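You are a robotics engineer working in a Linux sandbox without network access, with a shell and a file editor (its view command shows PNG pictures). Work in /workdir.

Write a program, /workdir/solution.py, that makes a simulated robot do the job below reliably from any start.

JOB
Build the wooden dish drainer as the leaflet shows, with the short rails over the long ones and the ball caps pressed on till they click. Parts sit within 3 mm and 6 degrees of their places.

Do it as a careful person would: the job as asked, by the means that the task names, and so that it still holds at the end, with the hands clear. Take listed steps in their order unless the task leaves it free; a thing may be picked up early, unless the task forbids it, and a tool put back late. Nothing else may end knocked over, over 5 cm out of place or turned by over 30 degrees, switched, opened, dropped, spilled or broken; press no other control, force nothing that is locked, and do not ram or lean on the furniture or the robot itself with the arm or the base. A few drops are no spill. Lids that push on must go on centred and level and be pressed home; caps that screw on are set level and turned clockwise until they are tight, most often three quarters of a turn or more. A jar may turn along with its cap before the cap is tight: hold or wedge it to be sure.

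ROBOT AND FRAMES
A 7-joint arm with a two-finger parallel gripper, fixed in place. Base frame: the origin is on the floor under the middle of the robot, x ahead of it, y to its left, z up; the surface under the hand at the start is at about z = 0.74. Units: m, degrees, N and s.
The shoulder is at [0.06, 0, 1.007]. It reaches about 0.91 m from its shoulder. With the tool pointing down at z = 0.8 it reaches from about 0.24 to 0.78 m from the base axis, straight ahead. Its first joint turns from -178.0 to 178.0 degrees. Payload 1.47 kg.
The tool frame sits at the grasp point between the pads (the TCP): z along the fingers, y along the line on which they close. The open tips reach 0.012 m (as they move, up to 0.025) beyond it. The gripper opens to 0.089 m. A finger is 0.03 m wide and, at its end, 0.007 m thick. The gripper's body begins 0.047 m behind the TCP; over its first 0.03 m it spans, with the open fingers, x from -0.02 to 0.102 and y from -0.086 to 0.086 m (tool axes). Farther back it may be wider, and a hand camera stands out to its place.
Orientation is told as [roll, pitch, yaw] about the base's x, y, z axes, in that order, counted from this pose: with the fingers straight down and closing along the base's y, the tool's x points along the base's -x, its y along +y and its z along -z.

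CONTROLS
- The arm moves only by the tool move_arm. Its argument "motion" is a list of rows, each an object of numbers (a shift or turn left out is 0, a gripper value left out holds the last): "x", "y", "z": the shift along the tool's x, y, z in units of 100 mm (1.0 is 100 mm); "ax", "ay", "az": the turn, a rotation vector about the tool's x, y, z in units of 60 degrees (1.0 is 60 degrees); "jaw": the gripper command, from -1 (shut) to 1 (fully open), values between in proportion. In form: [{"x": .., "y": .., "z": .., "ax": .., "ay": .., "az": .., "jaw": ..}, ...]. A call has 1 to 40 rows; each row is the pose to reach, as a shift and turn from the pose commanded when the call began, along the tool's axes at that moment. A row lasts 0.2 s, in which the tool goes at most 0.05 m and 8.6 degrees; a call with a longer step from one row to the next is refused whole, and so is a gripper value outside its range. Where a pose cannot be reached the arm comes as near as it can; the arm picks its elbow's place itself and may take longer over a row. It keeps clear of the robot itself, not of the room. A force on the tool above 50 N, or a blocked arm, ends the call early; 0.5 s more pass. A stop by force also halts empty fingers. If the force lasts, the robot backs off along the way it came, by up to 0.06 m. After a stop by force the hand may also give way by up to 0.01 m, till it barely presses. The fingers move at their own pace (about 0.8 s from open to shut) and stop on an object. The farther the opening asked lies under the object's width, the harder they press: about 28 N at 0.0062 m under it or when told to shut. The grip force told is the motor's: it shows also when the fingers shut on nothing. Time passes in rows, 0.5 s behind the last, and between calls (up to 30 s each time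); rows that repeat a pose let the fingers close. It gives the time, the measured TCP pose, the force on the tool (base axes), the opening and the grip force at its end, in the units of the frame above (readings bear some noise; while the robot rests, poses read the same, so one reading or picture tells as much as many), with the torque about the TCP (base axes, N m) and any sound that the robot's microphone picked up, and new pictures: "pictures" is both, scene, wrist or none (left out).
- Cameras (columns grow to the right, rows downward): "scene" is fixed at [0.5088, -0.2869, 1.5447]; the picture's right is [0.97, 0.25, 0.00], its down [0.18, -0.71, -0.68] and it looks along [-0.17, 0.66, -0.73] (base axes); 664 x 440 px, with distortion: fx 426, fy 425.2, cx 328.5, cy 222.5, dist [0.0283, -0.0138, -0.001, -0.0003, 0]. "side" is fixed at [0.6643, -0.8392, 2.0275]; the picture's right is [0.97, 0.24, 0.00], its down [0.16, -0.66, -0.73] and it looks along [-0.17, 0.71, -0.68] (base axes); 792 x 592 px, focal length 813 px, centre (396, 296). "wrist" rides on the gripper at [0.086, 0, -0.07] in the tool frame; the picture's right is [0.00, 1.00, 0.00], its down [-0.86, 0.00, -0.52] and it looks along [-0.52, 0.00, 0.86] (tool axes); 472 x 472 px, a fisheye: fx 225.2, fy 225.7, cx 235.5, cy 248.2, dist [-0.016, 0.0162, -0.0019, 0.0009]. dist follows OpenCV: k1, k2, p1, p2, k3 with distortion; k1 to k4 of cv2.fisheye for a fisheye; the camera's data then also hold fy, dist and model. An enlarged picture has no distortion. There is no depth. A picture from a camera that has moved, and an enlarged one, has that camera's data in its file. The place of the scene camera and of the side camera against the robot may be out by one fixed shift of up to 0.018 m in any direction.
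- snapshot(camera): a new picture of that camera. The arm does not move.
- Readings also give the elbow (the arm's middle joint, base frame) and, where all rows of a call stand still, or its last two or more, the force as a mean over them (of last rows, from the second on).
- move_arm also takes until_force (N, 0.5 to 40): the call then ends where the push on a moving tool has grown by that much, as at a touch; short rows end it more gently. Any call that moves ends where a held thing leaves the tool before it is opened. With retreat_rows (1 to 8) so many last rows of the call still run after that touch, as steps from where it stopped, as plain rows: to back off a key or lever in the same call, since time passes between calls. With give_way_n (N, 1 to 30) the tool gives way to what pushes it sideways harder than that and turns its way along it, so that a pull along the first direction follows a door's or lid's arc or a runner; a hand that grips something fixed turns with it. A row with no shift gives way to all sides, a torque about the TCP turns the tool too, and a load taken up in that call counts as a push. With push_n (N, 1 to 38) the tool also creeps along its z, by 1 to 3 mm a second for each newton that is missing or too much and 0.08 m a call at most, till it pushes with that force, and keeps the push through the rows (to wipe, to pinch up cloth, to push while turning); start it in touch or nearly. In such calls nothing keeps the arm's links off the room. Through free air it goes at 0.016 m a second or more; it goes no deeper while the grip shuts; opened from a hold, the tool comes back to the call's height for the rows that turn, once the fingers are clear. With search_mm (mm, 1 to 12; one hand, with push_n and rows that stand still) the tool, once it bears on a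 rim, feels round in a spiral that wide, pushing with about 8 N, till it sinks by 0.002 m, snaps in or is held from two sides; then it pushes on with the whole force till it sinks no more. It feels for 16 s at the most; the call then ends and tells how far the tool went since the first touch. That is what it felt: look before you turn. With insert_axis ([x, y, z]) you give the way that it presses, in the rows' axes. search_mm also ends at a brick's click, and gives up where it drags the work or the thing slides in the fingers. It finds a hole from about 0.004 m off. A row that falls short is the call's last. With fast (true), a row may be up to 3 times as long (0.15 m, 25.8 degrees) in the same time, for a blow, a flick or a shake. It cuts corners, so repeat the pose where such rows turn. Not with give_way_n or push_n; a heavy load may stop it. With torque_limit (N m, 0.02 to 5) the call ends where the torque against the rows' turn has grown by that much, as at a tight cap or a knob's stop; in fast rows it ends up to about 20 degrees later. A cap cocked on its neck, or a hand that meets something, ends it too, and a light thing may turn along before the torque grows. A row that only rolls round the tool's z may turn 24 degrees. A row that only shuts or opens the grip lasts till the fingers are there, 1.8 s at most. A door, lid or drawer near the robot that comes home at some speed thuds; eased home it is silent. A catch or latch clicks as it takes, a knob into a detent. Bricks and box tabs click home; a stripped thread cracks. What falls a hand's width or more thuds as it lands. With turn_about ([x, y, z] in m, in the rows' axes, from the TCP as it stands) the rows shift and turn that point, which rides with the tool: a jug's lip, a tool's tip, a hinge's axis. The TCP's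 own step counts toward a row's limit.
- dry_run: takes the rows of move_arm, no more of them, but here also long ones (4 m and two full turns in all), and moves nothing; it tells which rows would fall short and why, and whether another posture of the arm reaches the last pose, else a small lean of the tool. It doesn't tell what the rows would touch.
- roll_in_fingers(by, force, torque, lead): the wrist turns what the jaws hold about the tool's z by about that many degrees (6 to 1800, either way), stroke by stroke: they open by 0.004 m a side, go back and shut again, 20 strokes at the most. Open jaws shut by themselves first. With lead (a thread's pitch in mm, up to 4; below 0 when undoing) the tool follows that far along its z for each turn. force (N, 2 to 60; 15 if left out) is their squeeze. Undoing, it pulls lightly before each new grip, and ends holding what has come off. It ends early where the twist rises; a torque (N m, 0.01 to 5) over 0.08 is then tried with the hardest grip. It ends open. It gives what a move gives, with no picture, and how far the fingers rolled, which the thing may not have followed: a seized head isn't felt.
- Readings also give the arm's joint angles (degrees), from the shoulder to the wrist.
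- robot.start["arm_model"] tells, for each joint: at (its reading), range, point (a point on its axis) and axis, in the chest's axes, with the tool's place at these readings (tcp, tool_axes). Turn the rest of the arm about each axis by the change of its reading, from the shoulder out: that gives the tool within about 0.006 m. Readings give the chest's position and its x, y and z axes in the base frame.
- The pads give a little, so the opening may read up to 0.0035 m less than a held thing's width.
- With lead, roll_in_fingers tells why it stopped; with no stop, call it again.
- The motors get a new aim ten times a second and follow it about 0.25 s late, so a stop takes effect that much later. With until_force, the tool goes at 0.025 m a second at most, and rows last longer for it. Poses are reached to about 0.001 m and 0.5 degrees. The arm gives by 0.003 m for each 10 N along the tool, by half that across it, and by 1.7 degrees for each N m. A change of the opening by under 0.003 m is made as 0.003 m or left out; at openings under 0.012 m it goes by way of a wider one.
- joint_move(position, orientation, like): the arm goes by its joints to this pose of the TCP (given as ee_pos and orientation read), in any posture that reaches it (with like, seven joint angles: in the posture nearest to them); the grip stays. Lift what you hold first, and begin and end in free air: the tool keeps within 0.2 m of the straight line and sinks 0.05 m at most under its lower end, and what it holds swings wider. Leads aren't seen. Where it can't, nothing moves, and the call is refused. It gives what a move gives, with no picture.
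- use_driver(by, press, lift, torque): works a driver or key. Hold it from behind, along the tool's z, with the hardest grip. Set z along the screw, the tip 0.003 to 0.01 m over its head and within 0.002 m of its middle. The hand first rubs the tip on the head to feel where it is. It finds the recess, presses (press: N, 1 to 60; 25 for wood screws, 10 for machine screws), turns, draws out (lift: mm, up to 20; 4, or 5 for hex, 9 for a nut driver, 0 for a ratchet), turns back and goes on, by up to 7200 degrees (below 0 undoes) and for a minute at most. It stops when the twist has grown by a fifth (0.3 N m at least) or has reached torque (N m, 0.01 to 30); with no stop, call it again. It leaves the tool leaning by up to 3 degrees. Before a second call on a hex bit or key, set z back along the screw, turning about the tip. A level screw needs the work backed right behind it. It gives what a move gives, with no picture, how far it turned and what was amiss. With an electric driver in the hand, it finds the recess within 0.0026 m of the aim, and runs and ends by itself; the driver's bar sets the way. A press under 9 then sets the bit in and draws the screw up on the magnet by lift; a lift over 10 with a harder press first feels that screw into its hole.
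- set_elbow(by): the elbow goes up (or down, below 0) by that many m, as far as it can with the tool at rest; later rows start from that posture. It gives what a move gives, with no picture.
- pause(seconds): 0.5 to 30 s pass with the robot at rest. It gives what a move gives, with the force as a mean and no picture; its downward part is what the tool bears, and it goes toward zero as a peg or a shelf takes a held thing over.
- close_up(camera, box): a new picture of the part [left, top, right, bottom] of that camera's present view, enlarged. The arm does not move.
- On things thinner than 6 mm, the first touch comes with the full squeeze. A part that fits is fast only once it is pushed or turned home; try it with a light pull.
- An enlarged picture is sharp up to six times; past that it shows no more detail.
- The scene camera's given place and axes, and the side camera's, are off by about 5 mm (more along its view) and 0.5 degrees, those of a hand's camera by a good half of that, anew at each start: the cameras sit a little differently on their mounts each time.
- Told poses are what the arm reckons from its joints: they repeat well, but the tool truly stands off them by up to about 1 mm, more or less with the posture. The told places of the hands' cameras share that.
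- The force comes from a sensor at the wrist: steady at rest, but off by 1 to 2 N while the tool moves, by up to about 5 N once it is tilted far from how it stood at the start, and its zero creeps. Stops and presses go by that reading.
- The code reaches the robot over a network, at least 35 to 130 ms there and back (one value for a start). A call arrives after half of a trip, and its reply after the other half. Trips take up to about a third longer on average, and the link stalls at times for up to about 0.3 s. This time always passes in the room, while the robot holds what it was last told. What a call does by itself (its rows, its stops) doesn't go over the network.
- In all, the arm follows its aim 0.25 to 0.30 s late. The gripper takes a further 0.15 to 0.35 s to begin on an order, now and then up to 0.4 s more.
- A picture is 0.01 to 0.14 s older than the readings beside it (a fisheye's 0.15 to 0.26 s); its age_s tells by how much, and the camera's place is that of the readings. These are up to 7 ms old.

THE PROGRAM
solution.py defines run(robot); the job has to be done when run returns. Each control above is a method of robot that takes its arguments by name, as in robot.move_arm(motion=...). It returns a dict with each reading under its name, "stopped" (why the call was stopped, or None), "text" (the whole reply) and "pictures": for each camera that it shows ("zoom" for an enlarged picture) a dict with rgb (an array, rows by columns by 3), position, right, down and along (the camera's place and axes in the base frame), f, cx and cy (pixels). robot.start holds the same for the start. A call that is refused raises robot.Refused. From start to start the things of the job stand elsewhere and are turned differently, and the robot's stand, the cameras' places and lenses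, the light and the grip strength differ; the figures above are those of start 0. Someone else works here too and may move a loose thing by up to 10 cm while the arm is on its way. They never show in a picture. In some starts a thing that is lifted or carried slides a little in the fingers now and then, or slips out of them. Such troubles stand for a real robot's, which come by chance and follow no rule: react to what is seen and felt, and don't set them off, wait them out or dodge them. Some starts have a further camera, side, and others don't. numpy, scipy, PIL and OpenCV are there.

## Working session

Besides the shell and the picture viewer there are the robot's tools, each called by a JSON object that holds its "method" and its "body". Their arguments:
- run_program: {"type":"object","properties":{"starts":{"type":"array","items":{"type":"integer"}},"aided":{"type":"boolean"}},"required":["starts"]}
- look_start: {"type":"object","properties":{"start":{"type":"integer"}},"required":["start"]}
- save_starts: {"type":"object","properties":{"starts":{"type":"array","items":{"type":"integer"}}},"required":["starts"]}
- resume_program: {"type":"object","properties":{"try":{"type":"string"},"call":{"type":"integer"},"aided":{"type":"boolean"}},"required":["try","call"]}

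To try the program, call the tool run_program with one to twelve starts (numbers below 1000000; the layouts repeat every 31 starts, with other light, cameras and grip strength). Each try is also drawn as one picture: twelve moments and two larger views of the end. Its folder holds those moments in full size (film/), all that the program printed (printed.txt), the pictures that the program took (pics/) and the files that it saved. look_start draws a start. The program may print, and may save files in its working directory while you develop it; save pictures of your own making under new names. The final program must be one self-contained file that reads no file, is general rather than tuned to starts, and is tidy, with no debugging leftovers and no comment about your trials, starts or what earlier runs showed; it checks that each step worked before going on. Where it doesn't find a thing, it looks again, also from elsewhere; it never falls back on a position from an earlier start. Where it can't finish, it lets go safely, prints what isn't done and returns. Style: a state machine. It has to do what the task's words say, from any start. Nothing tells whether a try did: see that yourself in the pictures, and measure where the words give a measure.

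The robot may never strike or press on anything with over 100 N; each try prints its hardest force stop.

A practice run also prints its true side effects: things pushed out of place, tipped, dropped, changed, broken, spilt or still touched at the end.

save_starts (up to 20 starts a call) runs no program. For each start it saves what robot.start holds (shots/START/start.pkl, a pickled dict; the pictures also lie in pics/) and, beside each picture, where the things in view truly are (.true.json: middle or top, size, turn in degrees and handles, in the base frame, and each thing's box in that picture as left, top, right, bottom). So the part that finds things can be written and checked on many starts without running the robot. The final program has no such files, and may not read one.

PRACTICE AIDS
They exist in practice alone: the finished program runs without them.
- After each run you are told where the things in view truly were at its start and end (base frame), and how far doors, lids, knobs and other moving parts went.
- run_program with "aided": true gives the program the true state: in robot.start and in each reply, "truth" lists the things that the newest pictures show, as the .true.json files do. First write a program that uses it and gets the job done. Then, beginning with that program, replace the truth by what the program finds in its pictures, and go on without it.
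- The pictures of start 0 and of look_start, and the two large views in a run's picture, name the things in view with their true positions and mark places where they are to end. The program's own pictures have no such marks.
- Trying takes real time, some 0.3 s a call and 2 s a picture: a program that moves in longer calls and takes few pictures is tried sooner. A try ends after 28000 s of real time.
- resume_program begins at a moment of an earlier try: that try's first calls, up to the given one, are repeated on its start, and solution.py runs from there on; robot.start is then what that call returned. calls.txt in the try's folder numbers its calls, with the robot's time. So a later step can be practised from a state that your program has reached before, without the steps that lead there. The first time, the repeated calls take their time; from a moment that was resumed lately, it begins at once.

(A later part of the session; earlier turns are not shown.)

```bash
                for heading in range(0, 360, 20):
                    tool = Pose(spot + drop * Z, turn(Z, heading)) @ stance
                    if relief.headroom(tool(body), 2) > -0.003:
                        best = min(best, (cost + self.cost(tool, cloud, relief, 0.06), tool), key=lambda o: o[0])
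        return best
''')
open(p,'w').write(s)
E
cat > dev/s7_eyes.py <<'E'


# ---------------------------------------------------------------- searching for loose parts

class Clues:
    """What a view shows that the known things do not explain: edge directions and green."""

    CHANNELS = np.array([[0.33, 2, -1], [0.33, 0, 2], [0.33, -2, -1]], np.float32)

    def __init__(self, view, low_solids):
        self.view = view
        smooth = cv2.GaussianBlur(view.rgb, (0, 0), 0.8)
        dy, dx = np.gradient(np.log(smooth + 12) @ self.CHANNELS, axis=(0, 1))
        xx, yy, xy = (np.sum(product, -1) for product in (dx * dx, dy * dy, dx * dy))
        scale = xx + yy + 0.01 ** 2 + cv2.GaussianBlur(np.minimum(xx + yy, 0.05 ** 2), (0, 0), 4)

        pixels = np.stack(np.meshgrid(np.arange(0, view.width, 2), np.arange(0, view.height, 2)), -1) + 0.5
        covered = np.zeros(pixels.shape[:2], bool)
        for box in view.screens[len(low_solids):]:
            covered |= box.hides(view.eye, view.on_plane(pixels, TABLE))
        covered = cv2.dilate(covered.astype(np.uint8).repeat(2, 0).repeat(2, 1), np.ones((3, 3)))
        red, green, blue = np.moveaxis(smooth, -1, 0)
        self.green = np.clip(((green - np.maximum(red, blue)) / (green + 20) - 0.02) / 0.1, 0, 1)
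        self.green[covered > 0] = np.nan

        wires = np.vstack([box.wires(150) for box in low_solids])
        wires = wires[view.inside(view.project(wires)) & ~view.hidden(wires)]
        for pixel, size in zip(view.project(wires), view.pixel_size(wires)):
            cv2.circle(covered, pixel.round().astype(int).tolist(), min(3, 1 + round(0.001 / size)), 1, -1)
        self.field = np.dstack([xx - yy, 2 * xy]) * ((1 - covered) / scale)[..., None]

    def edge_match(self, points, tangents, blur):
        """From -1 to 1: how well the picture shows edges along `tangents` at `points`, give or take `blur` pixels."""
        field = cv2.GaussianBlur(self.field, (0, 0), blur) * np.hypot(1, blur / 1.5)
        field /= np.maximum(1, np.linalg.norm(field, axis=-1, keepdims=True))
        pixels = self.view.project(points)
        dx, dy = np.moveaxis(unit(self.view.project(points + 0.002 * tangents) - pixels), -1, 0)
        found = np.nan_to_num(self.view.lookup(pixels, field.astype(np.float32)))
        return found[..., 0] * (dy * dy - dx * dx) - found[..., 1] * 2 * dx * dy

    def greenness(self, points):
        return self.view.lookup(self.view.project(points), self.green)


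class Search:
    """Finds a part in whatever way it stands or lies, by scoring many placements and refining the best."""

    STAGES = ((1.0, 400), (1.0, 200), (0.75, 100), (0.5, 50), (0.35, 30), (0.2, 20), (0.1, 12))
    BLANK = 0.25

    def __init__(self, kind, clues, floor, tops, rng):
        self.kind, self.clues, self.floor, self.tops, self.rng = kind, clues, floor, tops, rng

    def score(self, middles, axes, blur):
        total = 0
        for clue in self.clues:
            points, tangents, weights = self.kind.outline(middles, axes, clue.view.eye)
            match = clue.edge_match(points, tangents, blur / clue.view.pixel_size(middles.mean(0)))
            total += self.BLANK + np.sum(weights * np.where(weights < 0, match.clip(0), match - self.BLANK), 1)
            inside = middles[:, None] + np.linspace(-0.35, 0.35, 4)[:, None] * self.kind.length * axes[:, None]
            total += 0.4 * (np.nan_to_num(clue.greenness(inside)).mean(1) - 0.5) * self.kind.is_green
        afloat = middles[:, 2] - self.kind.resting_height(self.tops, middles, axes)
        return total / len(self.clues) - 5 * np.clip(afloat - 0.005, 0, 1)

    def run(self, centre, spread, blur, count):
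        """The best placements (score, pose) within about `spread` of `centre`, best first."""
        kind, rng = self.kind, self.rng
        middles = centre + rng.normal(size=(count, 3)) * spread * rng.uniform(0.05, 1.3, (count, 1))
        axes = kind.likely_axes(rng, count)
        if kind is not CAP:
            middles[:, 2] = np.where(rng.random(count) < 0.85, kind.resting_height(self.floor, middles, axes),
                                     kind.resting_height(self.tops, middles, axes))
        for fineness, keep in self.STAGES:
            scores = self.score(middles, axes, blur * fineness)
            order = np.argsort(0.02 * np.linalg.norm((middles - centre)[:, :2], axis=1) / max(spread, 0.03) - scores)
            cells = np.round(np.column_stack([middles[order, :2] / 0.012, axes[order] * 4])).astype(int)
            kept = order[np.sort(np.unique(cells, axis=0, return_index=True)[1])[:keep]]
            found = [(scores[i], kind.pose_at(middles[i], axes[i])) for i in kept[:12]]
            middles, axes = self._scatter(middles[kept], axes[kept], blur * fineness)
        return found

    def _scatter(self, middles, axes, blur):
        """Copies of placements, all but the first of each shaken a little."""
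        kind, rng, copies = self.kind, self.rng, 6000 // len(middles)
        middles, axes = np.repeat(middles, copies, 0), np.repeat(axes, copies, 0)
        shake = rng.random((len(middles), 1)) * blur
        shake[::copies] = 0
        slide = axes * rng.normal(size=shake.shape) * kind.length * 45
        middles = middles + shake * (1.5 * rng.normal(size=middles.shape) + slide)
        axes = unit(axes + shake * rng.normal(size=axes.shape) * 3 / kind.length)
        axes[(rng.random(len(axes)) < 0.1) & (shake[:, 0] > 0)] *= -1
        if kind is not CAP:
            middles[:, 2] = np.maximum(middles[:, 2], kind.resting_height(self.floor, middles, axes) - 0.002)
        return middles, axes


def find_balls(clues, floor, centre, half):
    """The middles of green balls within `half` of `centre`, clearest first."""
    points = ground_grid(centre, half, 0.0, 0.003)
    points[..., 2] = floor.ground(points) + CAP.width / 2
    points = points[np.any([np.nan_to_num(clue.greenness(points)) > 0.4 for clue in clues], 0)]
    total, weight, found = np.zeros(len(points)), 0.0, []
    for clue in clues if len(points) else ():
        sight = unit(points - clue.view.eye)
        across = unit(np.cross(sight, X))
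        ring = level(np.arange(0, 360, 36.0))[:, :2] @ np.stack([across, np.cross(sight, across)], 1)
        inner, outer = (clue.greenness(points[:, None] + radius * ring) for radius in (0.0095, 0.018))
        trust = np.isfinite(inner).mean(1) ** 2 * np.minimum(1, 0.0025 / clue.view.pixel_size(points)) ** 2
        inner = np.nansum(inner, 1) / np.isfinite(inner).sum(1).clip(1)
        total, weight = total + trust * (inner - np.nan_to_num(outer).mean(1)), weight + trust
    scores = total / (weight + 0.25)
    for i in np.argsort(-scores):
        if scores[i] > 0.4 and all(np.linalg.norm(points[i] - other) > 0.023 for other in found):
            found.append(points[i])
            dbg('ball', points[i], scores[i])
    return found


# ---------------------------------------------------------------- looking

class Eyes:
    """Takes pictures with the wrist camera and measures things in them."""

    def __init__(self, robot, arm, world, pilot):
        self.robot, self.arm, self.world, self.pilot = robot, arm, world, pilot
        self.fix = np.zeros(6)
        self.mount = arm.pose.inverse() @ View(robot.start["pictures"]["wrist"], self.fix).told
        self.rng = np.random.default_rng(0)

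    def screen(self, views, *sought):
        """Tells views what stands in their way, leaving out the parts that are being looked for."""
        solids = self.world.solids(self.pilot.load, *sought)
        for view in views:
            view.screens = solids + (view.hand if self.pilot.load in sought else view.hand + view.load)
        return views

    def _view(self, picture):
        view = View(picture, self.fix)
        boxes = [box.moved(self.arm.pose) for box in self.pilot.carried_boxes()]
        count = len(hand_boxes(0.0))
        view.hand, view.load = boxes[:count], boxes[count:]
        return self.screen([view])[0]

    def wide(self):
        return self._view(self.robot.snapshot(camera="wrist")["pictures"]["wrist"])

    def close(self, wide, points, margin):
        """An enlarged picture of the part of a wide view that shows some points."""
        pixels = wide.project(points)
        low, high = pixels.min(0), pixels.max(0)
        half = np.clip((high - low).max() / 2 + margin / wide.pixel_size(np.mean(points, 0)), 40, 115)
        middle = np.clip((low + high) / 2, half + 1, wide.width - half - 1)
        box = [float(value) for value in (*(middle - half), *(middle + half))]
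        return self._view(self.robot.close_up(camera="wrist", box=box)["pictures"]["zoom"])

    def look(self, margin, *groups):
        """A wide view, and a close one of each group of points."""
        wide = self.wide()
        return [wide] + [self.close(wide, np.array(points), margin) for points in groups]

    def aimed_at(self, target, twist, lean, distance, off_axis=0.0):
        """The tool pose that shows a target from a distance, `off_axis` degrees above the picture's middle."""
        axes = tool_axes(bearing(target - self.arm.shoulder) + twist, lean)
        sight = self.mount(distance * turn(X, off_axis) @ Z)
        return Pose(target - axes @ sight, axes)

    def vantage(self, target, earlier, distance, sought=None):
        """A reachable pose with a clear sight of a target, from a side unlike those of `earlier` views."""
        solids = self.world.solids(self.pilot.load, sought)
        cloud, relief = skin(self.pilot.carried_boxes() + hand_boxes(FULL_GAP)), Relief(self.world.solids(self.pilot.load))
        solids = [box for box in solids if box.distance(target) > 0.002]
        rim = target + 0.014 * np.vstack([np.eye(3), -np.eye(3)[:2]])
        best, choice = np.inf, None
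        for twist in range(-135, 136, 45):
            for lean, off_axis in ((0, 0), (-12, 0), (25, 0), (20, 25), (35, 30)):
                for away in distance + np.array([0.0, 0.05, 0.1]):
                    pose = self.aimed_at(target, twist, lean, away, off_axis)
                    if relief.headroom(pose(cloud)) > self.pilot.HEADROOM and self.arm.posture(pose).easy:
                        eye = pose(self.mount.p)
                        apart = min([angle_between(eye - target, view.eye - target) for view in earlier], default=60)
                        blocked = np.any([box.hides(eye, rim) for box in solids], 0).mean()
                        cost = 8 * blocked + max(0, 60 - apart) / 15 + 10 * away + self.arm.aim.gap_to(pose)[1] / 120
                        if cost < best:
                            best, choice = cost, pose
                        break
        if choice is None:
            raise Setback("there is nowhere to look from")
        return choice

    def calibrate(self, views):
        """Finds how the camera really sits on the hand, from views of the board from several sides."""
        for reach in (0.006, 0.003, 0.0015):
            board, sightings = self.world.board.pose, []
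            for view in views:
                _, seen, points = observe_edges(view, place_edges(BOARD_EDGES, board), reach)
                noise = 2000 * np.maximum(view.pixel_size(points[seen]) * 0.3, reach / 8)
                sightings.append((view.told, BOARD_EDGES[seen], unit(points[seen] - view.eye) @ view.pose.R, noise))

            def moved_board(values):
                return board.nudged(np.array([values[6], values[7], 0, 0, 0, values[8]]))

            def errors(values):
                found = [values[:6] / [3, 3, 3, 0.3, 0.3, 0.3]]
                for told, edges, rays, noise in sightings:
                    camera, placed = told.nudged(values[:6]), place_edges(edges, moved_board(values))
                    found.append(edge_errors(camera.p, rays @ camera.R.T, placed) / noise)
                return np.concatenate(found)

            values = least_squares(errors, np.r_[self.fix, 0, 0, 0], loss="soft_l1").x
            self.fix, self.world.board.pose = values[:6], moved_board(values)
            for view in views:
                view.pose = view.told.nudged(self.fix)

    def find_base(self, base, views, centre, half):
        """Searches for the board or a tray. Returns the search's score and the fit of the best place."""
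        edges = self.world.edges(base)
        for view in views:
            view.screens = view.hand + view.load
        score, pose = search_flat(views, edges, base.top, centre, half, np.arange(0, 360, 3), 0.004)[0]
        fit = Fit(lambda eye: edges, pose, views, [8, 8, 0, 0, 0, 3], (0.008, 0.003, 0.0015))
        dbg('found', base.name, score, fit.share, fit.pose.p, fit.pose.yaw)
        return score, fit

    def track(self, base, views, least=0.35):
        """Brings the pose of the board or a tray up to date. False if it is not where it was."""
        edges = self.world.edges(base)
        sought = [part for part in self.world.parts if part.base is base and base is not self.world.board]
        fit = Fit(lambda eye: edges, base.pose, self.screen(views, *sought), [8, 8, 0, 0, 0, 3], (0.005, 0.002, 0.001))
        dbg(base.name, fit.change, fit.doubt, fit.support, fit.share)
        if fit.share >= least:
            self.world.move(base, fit.pose)
        return fit.share >= least

    def fit_part(self, part, views, spread, reaches, frame=None, start=None):
        return Fit(part.kind.edges, start or part.pose, self.screen(views, part), spread, reaches, frame)

    def fit_load(self, views):
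        """How the load sits in the hand: as it was taken, unless a slide explains the pictures clearly better."""
        part, tool = self.pilot.load, self.arm.pose
        part.pose = tool @ self.pilot.grip
        stayed = self.fit_part(part, views, [0.5, 0.5, 0.5, 0.3, 0.3, 0.3], (0.0015, 0.0008), tool)
        swing = 0.45 / part.kind.length
        slides = [(x, 0, z, 0, pitch, 0) for z in (0, 4, 8) for x, pitch in ((0, 0), (4, 0), (-4, 0), (0, swing), (0, -swing))]
        slid = max((self.fit_part(part, views, [2, 0.5, 2, 0.3, swing / 2, 0.3], (0.003, 0.0015, 0.0008), tool,
                                  tool.nudged(np.array(slide)) @ self.pilot.grip) for slide in slides),
                   key=lambda fit: fit.support)
        dbg_fit('stayed', part, views, stayed)
        if slid.support > 1.15 * stayed.support + 4:
            dbg_fit('SLID', part, views, slid)
        return slid if slid.support > 1.15 * stayed.support + 4 else stayed

    def clues(self, views, *sought):
        return [Clues(view, self.world.low_solids()) for view in self.screen(views, *sought)]

    def search(self, part, views, centre, spread):
        """The likeliest placements (score, pose) of a part near `centre`."""
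        floor = self.world.floor()
        tops = Relief(self.world.solids(part))
        search = Search(part.kind, self.clues(views, part), floor, tops, self.rng)
        return search.run(centre, spread, 0.0008, 12000) if part.kind is CAP else search.run(centre, spread, 0.002, 60000)

    def balls(self, views, centre, half, *sought):
        return find_balls(self.clues(views, *sought), self.world.floor(), centre, half)
E
python3 - <<'E'
p='/workdir/dev/dbg.py'; s=open(p).read()
s=s.replace("def dbg_draw(part,views,fit):\n","def dbg_fit(tag,part,views,fit):\n    dbg(tag,part.kind.name,fit.pose.p,fit.change,fit.support,fit.share)\n")
s=s.replace("for v in views[-3:]:","for v in views[-4:]:")
open(p,'w').write(s)
p='/workdir/dev/off.py'; s=open(p).read()
s=s.replace("def rect(","dbg=lambda *a:None\ndbg_fit=dbg\ndef rect(",1).replace("v.sample(pose(np.stack([u,w,0*u],-1)),v.rgb.astype(np.float32))","v.sample(pose(np.stack([u,w,0*u],-1)))")
open(p,'w').write(s)
p='/workdir/dev/cases.py'; s=open(p).read()
s=s.replace("""    for k in ('board','peg_tray','rail_tray','leaflet'): setattr(w,k,Pose(*c[k]))""","""    for k in ('board','peg_tray','rail_tray'): getattr(w,k).pose=Pose(*c[k])
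    w.leaflet=Pose(*c['leaflet'])""")
open(p,'w').write(s)
E
cat > dev/t11.py <<'E'
exec(open('/workdir/dev/cases.py').read())
import time
for x in sys.argv[1:]: exec(x)
cs=load_cases(); rng=np.random.default_rng(0); res=[]; mar=[]; found=[]
for i,c in enumerate(cs):
    if i in (11,22,23,34,35,41,29,40): continue
    w,vs=setup(c); vs=vs[0::2]
    was=Pose(*c['was'])(KINDS[c['kind']].middle)
    lost=[t for t in c['truth'] if 'board' not in t['name'] and all(np.linalg.norm(np.array(t['centre'])-p.middle)>.006 for p in w.parts)]
    clues=[Clues(v,w.low_solids()) for v in vs]
    for kind in KINDS.values():
        ts=[t for t in lost if kind.name in t['name'] and np.linalg.norm((np.array(t['centre'])-was)[:2])<.13]
        if not ts: continue
        t0=time.time(); F=Search(kind,clues,w.floor(),Relief(w.solids()),rng).run(at_height(was,.77),.07,.002,60000)
        s=np.array([f[0] for f in F]); m=np.array([f[1](kind.middle) for f in F])
        d=np.array([[np.linalg.norm(np.array(t['centre'])-x) for t in lost if kind.name in t['name']] for x in m]).min(1)
        good=d<.008; far=np.array([min(np.linalg.norm(np.array(t['centre'])-x) for t in lost) for x in m])>.03
        k=np.argmax(good) if good.any() else -1
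        f=Fit(kind.edges,F[0][1],vs,[3,3,3,3,3,0 if kind.is_round else 2],(.003,.0015))
        e=min(np.linalg.norm(np.array(t['centre'])-f.pose(kind.middle)) for t in lost)
        g=Fit(kind.edges,F[np.argmax(far)][1],vs,[3,3,3,3,3,0 if kind.is_round else 2],(.003,.0015))
        print(i,kind.name,[t['tilt'] for t in ts],'rank',k,'s',round(s[0],2),'err',round(d[0]*1000,1),'fit',round(e*1000,1),round(f.share,2),round(angle_between(f.pose.R[:,2],Z)),'| false',(round(s[far][0],2),round(g.share,2)) if far.any() else '-',round(time.time()-t0,1))
        res.append(k); found.append((i,kind.name,f.pose.p,f.pose.R,e))
print(np.mean(np.array(res)==0),np.mean(np.array(res)>=0),len(res))
pickle.dump(found,open('/workdir/v/found.pkl','wb'))
E
python3 dev/t11.py | sed 's/np.float64//g'
```

```text
0 peg [0] rank 0 s 0.56 err 2.2 fit 1.5 0.63 180 | false - 5.5
1 peg [90, 0] rank 0 s 0.56 err 1.5 fit 1.5 0.67 180 | false - 5.6
2 post [0] rank 0 s 0.42 err 1.2 fit 1.3 0.55 0 | false ((0.27), (0.25)) 5.8
3 post [0] rank 0 s 0.49 err 1.8 fit 1.6 0.58 1 | false - 5.3
4 long rail [180] rank 0 s 0.81 err 1.1 fit 1.0 0.8 1 | false - 5.9
5 cutlery pot [91] rank 0 s 0.91 err 0.5 fit 0.9 0.52 89 | false - 5.7
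6 peg [0] rank 0 s 0.45 err 2.2 fit 0.4 0.66 0 | false ((0.38), (0.74)) 5.3
7 peg [0] rank 0 s 0.59 err 1.2 fit 1.0 0.86 180 | false ((0.35), (0.26)) 5.1
8 peg [90] rank 0 s 0.51 err 2.8 fit 2.1 0.55 90 | false - 5.5
8 post [0] rank 0 s 0.38 err 1.7 fit 0.8 0.66 0 | false - 5.4
9 peg [90] rank 0 s 0.43 err 2.1 fit 1.4 0.43 91 | false ((0.34), (0.62)) 5.3
9 post [0, 0] rank 0 s 0.55 err 0.8 fit 0.9 0.72 1 | false - 5.0
10 long rail [0] rank 0 s 0.76 err 0.1 fit 1.0 0.92 2 | false ((0.47), (0.61)) 5.8
12 peg [0] rank 1 s 0.52 err 18.7 fit 18.7 0.54 179 | false - 5.1
13 peg [73, 0] rank 0 s 0.59 err 1.3 fit 1.0 0.64 1 | false - 5.5
14 post [0] rank 0 s 0.43 err 1.1 fit 0.8 0.57 1 | false - 5.4
15 post [0, 0] rank 0 s 0.66 err 1.2 fit 0.8 0.69 1 | false - 5.0
16 long rail [0] rank 0 s 0.74 err 2.1 fit 1.8 0.89 3 | false ((0.48), (0.31)) 6.1
17 cutlery pot [0] rank 0 s 0.9 err 1.3 fit 1.4 0.5 0 | false - 5.6
18 peg [0] rank 0 s 0.68 err 0.8 fit 0.5 0.74 0 | false - 5.4
19 peg [0] rank 0 s 0.63 err 1.4 fit 1.0 0.68 0 | false - 5.5
20 peg [90] rank 0 s 0.51 err 1.3 fit 1.4 0.61 89 | false ((0.41), (0.3)) 5.8
20 post [90] rank 0 s 0.46 err 0.8 fit 1.1 0.53 90 | false - 5.3
21 peg [90] rank 0 s 0.48 err 4.7 fit 4.1 0.41 89 | false - 5.5
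21 post [0] rank 0 s 0.43 err 1.2 fit 0.9 0.65 0 | false - 5.2
24 peg [0] rank 0 s 0.7 err 0.9 fit 0.8 0.8 180 | false - 5.6
25 peg [90, 0] rank 0 s 0.72 err 0.7 fit 0.8 0.75 180 | false - 5.5
26 post [0] rank 0 s 0.48 err 0.9 fit 0.9 0.59 1 | false - 5.3
27 peg [90, 0] rank 0 s 0.5 err 0.5 fit 1.2 0.59 90 | false - 5.2
27 post [90] rank 0 s 0.43 err 1.5 fit 0.3 0.49 89 | false ((0.3), (0.27)) 5.2
28 short rail [0, 13] rank 0 s 0.85 err 1.0 fit 0.9 0.96 1 | false - 5.6
30 peg [0] rank 0 s 0.63 err 1.4 fit 0.4 0.7 180 | false - 5.1
31 peg [0] rank 0 s 0.65 err 0.6 fit 0.7 0.64 0 | false - 5.3
32 post [100] rank 0 s 0.33 err 5.4 fit 4.3 0.38 106 | false ((0.26), (0.27)) 5.6
33 post [0] rank 0 s 0.57 err 1.9 fit 0.6 0.58 0 | false - 5.3
36 peg [0] rank 0 s 0.65 err 2.0 fit 1.5 0.82 180 | false - 5.3
37 peg [0] rank 0 s 0.51 err 1.2 fit 0.7 0.64 0 | false - 5.5
38 peg [89, 90] rank 0 s 0.45 err 2.1 fit 2.0 0.54 91 | false ((0.38), (0.24)) 5.7
38 post [77] rank -1 s 0.27 err 15.9 fit 14.9 0.2 53 | false ((0.24), (0.27)) 5.1
39 peg [90] rank 0 s 0.69 err 2.3 fit 1.9 0.84 90 | false - 5.3
39 post [90] rank 0 s 0.59 err 2.5 fit 2.2 0.65 91 | false - 5.4
42 peg [0] rank 0 s 0.76 err 1.1 fit 0.5 0.71 0 | false - 5.2
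43 peg [90] rank 0 s 0.76 err 2.1 fit 1.1 0.48 91 | false - 5.5
44 peg [90] rank 0 s 0.72 err 1.6 fit 1.4 0.7 90 | false - 5.6
44 post [0] rank 0 s 0.57 err 0.9 fit 0.5 0.68 0 | false - 5.1
45 long rail [4] rank 0 s 0.48 err 2.2 fit 1.7 0.53 4 | false ((0.39), (0.21)) 6.3
0.9565217391304348 0.9782608695652174 46
```

```bash
cd /workdir; wc -l dev/s*.py; cat dev/s1_geom.py dev/s2_view.py
```

```text
    8 dev/s0_head.py
   81 dev/s1_geom.py
   88 dev/s2_view.py
  237 dev/s3_edges.py
  177 dev/s4_arm.py
  382 dev/s5_things.py
  162 dev/s6_pilot.py
  263 dev/s7_eyes.py
  188 dev/s8_job.py
   10 dev/slides.py
 1596 total


# ---------------------------------------------------------------- geometry

def unit(v):
    return v / (np.linalg.norm(v, axis=-1, keepdims=True) + 1e-12)


def wrap(degrees):
    return (degrees + 180.0) % 360.0 - 180.0


def turn(axis, degrees):
    """Rotation matrix (or stack of them) about a unit axis."""
    return Rotation.from_rotvec(np.multiply.outer(degrees, axis), degrees=True).as_matrix()


def bearing(v):
    return np.degrees(np.arctan2(v[..., 1], v[..., 0]))


def level(degrees):
    """Horizontal unit vector with that bearing."""
    a = np.radians(degrees)
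    return np.stack([np.cos(a), np.sin(a), np.zeros_like(a)], -1)


def angle_between(a, b):
    return np.degrees(np.arccos(np.clip(np.sum(unit(a) * unit(b), -1), -1, 1)))


def at_height(p, z):
    return np.array([p[0], p[1], z])


def axes_along(axis):
    """A frame with its z along an axis and its y level."""
    side = unit(np.cross(Z, axis) + 1e-7 * Y)
    return np.column_stack([np.cross(side, axis), side, axis])


def tool_axes(heading, lean=0.0):
    """Tool pointing down, its x along `heading`, the fingers leaning that way by `lean` degrees."""
    return turn(Z, heading) @ np.diag([1.0, -1.0, -1.0]) @ turn(Y, lean)


class Pose:
    """A rigid placement; `a @ b` chains two, `a(points)` maps points."""

    def __init__(self, p=(0, 0, 0), R=None):
        self.p = np.array(p, float)
        self.R = np.eye(3) if R is None else np.array(R, float)

    @staticmethod
    def flat(x, y, z, yaw):
        return Pose((x, y, z), turn(Z, yaw))

    def __call__(self, points):
        return np.asarray(points) @ self.R.T + self.p

    def __matmul__(self, other):
        return Pose(self(other.p), self.R @ other.R)

    def inverse(self):
        return Pose(-self.R.T @ self.p, self.R.T)

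    def shifted(self, by):
        return Pose(self.p + by, self.R)

    def nudged(self, step):
        """Moved along its own axes by step[:3] (mm) and turned about them by step[3:] (degrees)."""
        return self @ Pose(step[:3] / 1000, Rotation.from_rotvec(step[3:], degrees=True).as_matrix())

    def gap_to(self, other):
        """Distance and angle to another pose."""
        angle = Rotation.from_matrix(self.R.T @ other.R).magnitude()
        return np.linalg.norm(self.p - other.p), np.degrees(angle)

    @property
    def yaw(self):
        return bearing(self.R[:, 0])


# ---------------------------------------------------------------- pictures

class View:
    """A picture with its camera. `fix` corrects the camera's told place (see Pose.nudged)."""

    def __init__(self, picture, fix):
        self.rgb = picture["rgb"].astype(np.float32)
        self.height, self.width = self.rgb.shape[:2]
        axes = np.array([picture[k] for k in ("right", "down", "along")]).T
        self.told = Pose(picture["position"], Rotation.from_matrix(axes).as_matrix())
        self.pose = self.told.nudged(fix)
        self.focal = np.array([picture["f"], picture.get("fy", picture["f"])])
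        self.centre = np.array([picture["cx"], picture["cy"]])
        self.model = picture.get("model")
        self.dist = picture.get("dist")
        self.screens = []

    @property
    def eye(self):
        return self.pose.p

    def project(self, points):
        q = (np.asarray(points) - self.eye) @ self.pose.R
        xy, depth = q[..., :2], q[..., 2:]
        if self.model == "fisheye":
            radius = np.linalg.norm(xy, axis=-1, keepdims=True) + 1e-12
            theta = np.minimum(np.arctan2(radius, depth), 1.7)
            xy = xy / radius * theta * np.polyval([*self.dist[::-1], 1], theta ** 2)
        else:
            xy = np.clip(xy / np.maximum(depth, 1e-6), -20, 20)
            if self.model:
                k1, k2, p1, p2, k3 = self.dist
                r2 = np.minimum(np.sum(xy ** 2, -1, keepdims=True), 1.5)
                slant = np.array([p2, p1])
                xy = xy * (np.polyval([k3, k2, k1, 1], r2) + 2 * (xy @ slant)[..., None]) + r2 * slant
        return xy * self.focal + self.centre

    def rays(self, pixels):
        """Unit rays (base frame) through pixels."""
        xy = (np.asarray(pixels, float) - self.centre) / self.focal
        if self.model == "fisheye":
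            radius = np.linalg.norm(xy, axis=-1, keepdims=True) + 1e-12
            theta = radius
            for _ in range(5):
                theta = radius / np.polyval([*self.dist[::-1], 1], theta ** 2)
            q = np.concatenate([xy / radius * np.sin(theta), np.cos(theta)], -1)
        else:
            if self.model:
                xy = cv2.undistortPoints(xy.reshape(-1, 1, 2), np.eye(3), np.array(self.dist)).reshape(xy.shape)
            q = np.concatenate([xy, np.ones_like(xy[..., :1])], -1)
        return unit(q) @ self.pose.R.T

    def on_plane(self, pixels, z):
        rays = self.rays(pixels)
        return self.eye + rays * (z - self.eye[2]) / np.minimum(rays[..., 2:], -1e-6)

    def inside(self, pixels):
        ok = np.all((pixels >= 1) & (pixels <= [self.width - 2, self.height - 2]), -1)
        if self.model == "fisheye":
            ok &= np.linalg.norm((pixels - self.centre) / self.focal, axis=-1) < 1.08
        return ok

    def lookup(self, pixels, image):
        """Values of an image of the picture's size at pixels; NaN outside the picture."""
        rows = pixels.reshape(-1, pixels.shape[-2], 2).astype(np.float32)
        values = np.concatenate([cv2.remap(image, rows[i:i + 30000], None, cv2.INTER_LINEAR)
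                                 for i in range(0, len(rows), 30000)])
        values = values.reshape(pixels.shape[:-1] + image.shape[2:])
        values[~self.inside(pixels)] = np.nan
        return values

    def sample(self, points):
        return self.lookup(self.project(points), self.rgb)

    def pixel_size(self, point):
        """Width in metres that one pixel covers at a point."""
        d = np.asarray(point) - self.eye
        slant = 1.0 if self.model == "fisheye" else np.maximum(unit(d) @ self.pose.R[:, 2], 0.2) ** 1.5
        return np.linalg.norm(d, axis=-1) * slant / self.focal[0]

    def hidden(self, points):
        """Which points lie behind something that is known to stand in the way."""
        blocked = np.zeros(points.shape[:-1], bool)
        for box in self.screens:
            blocked |= box.hides(self.eye, points)
        return blocked
```

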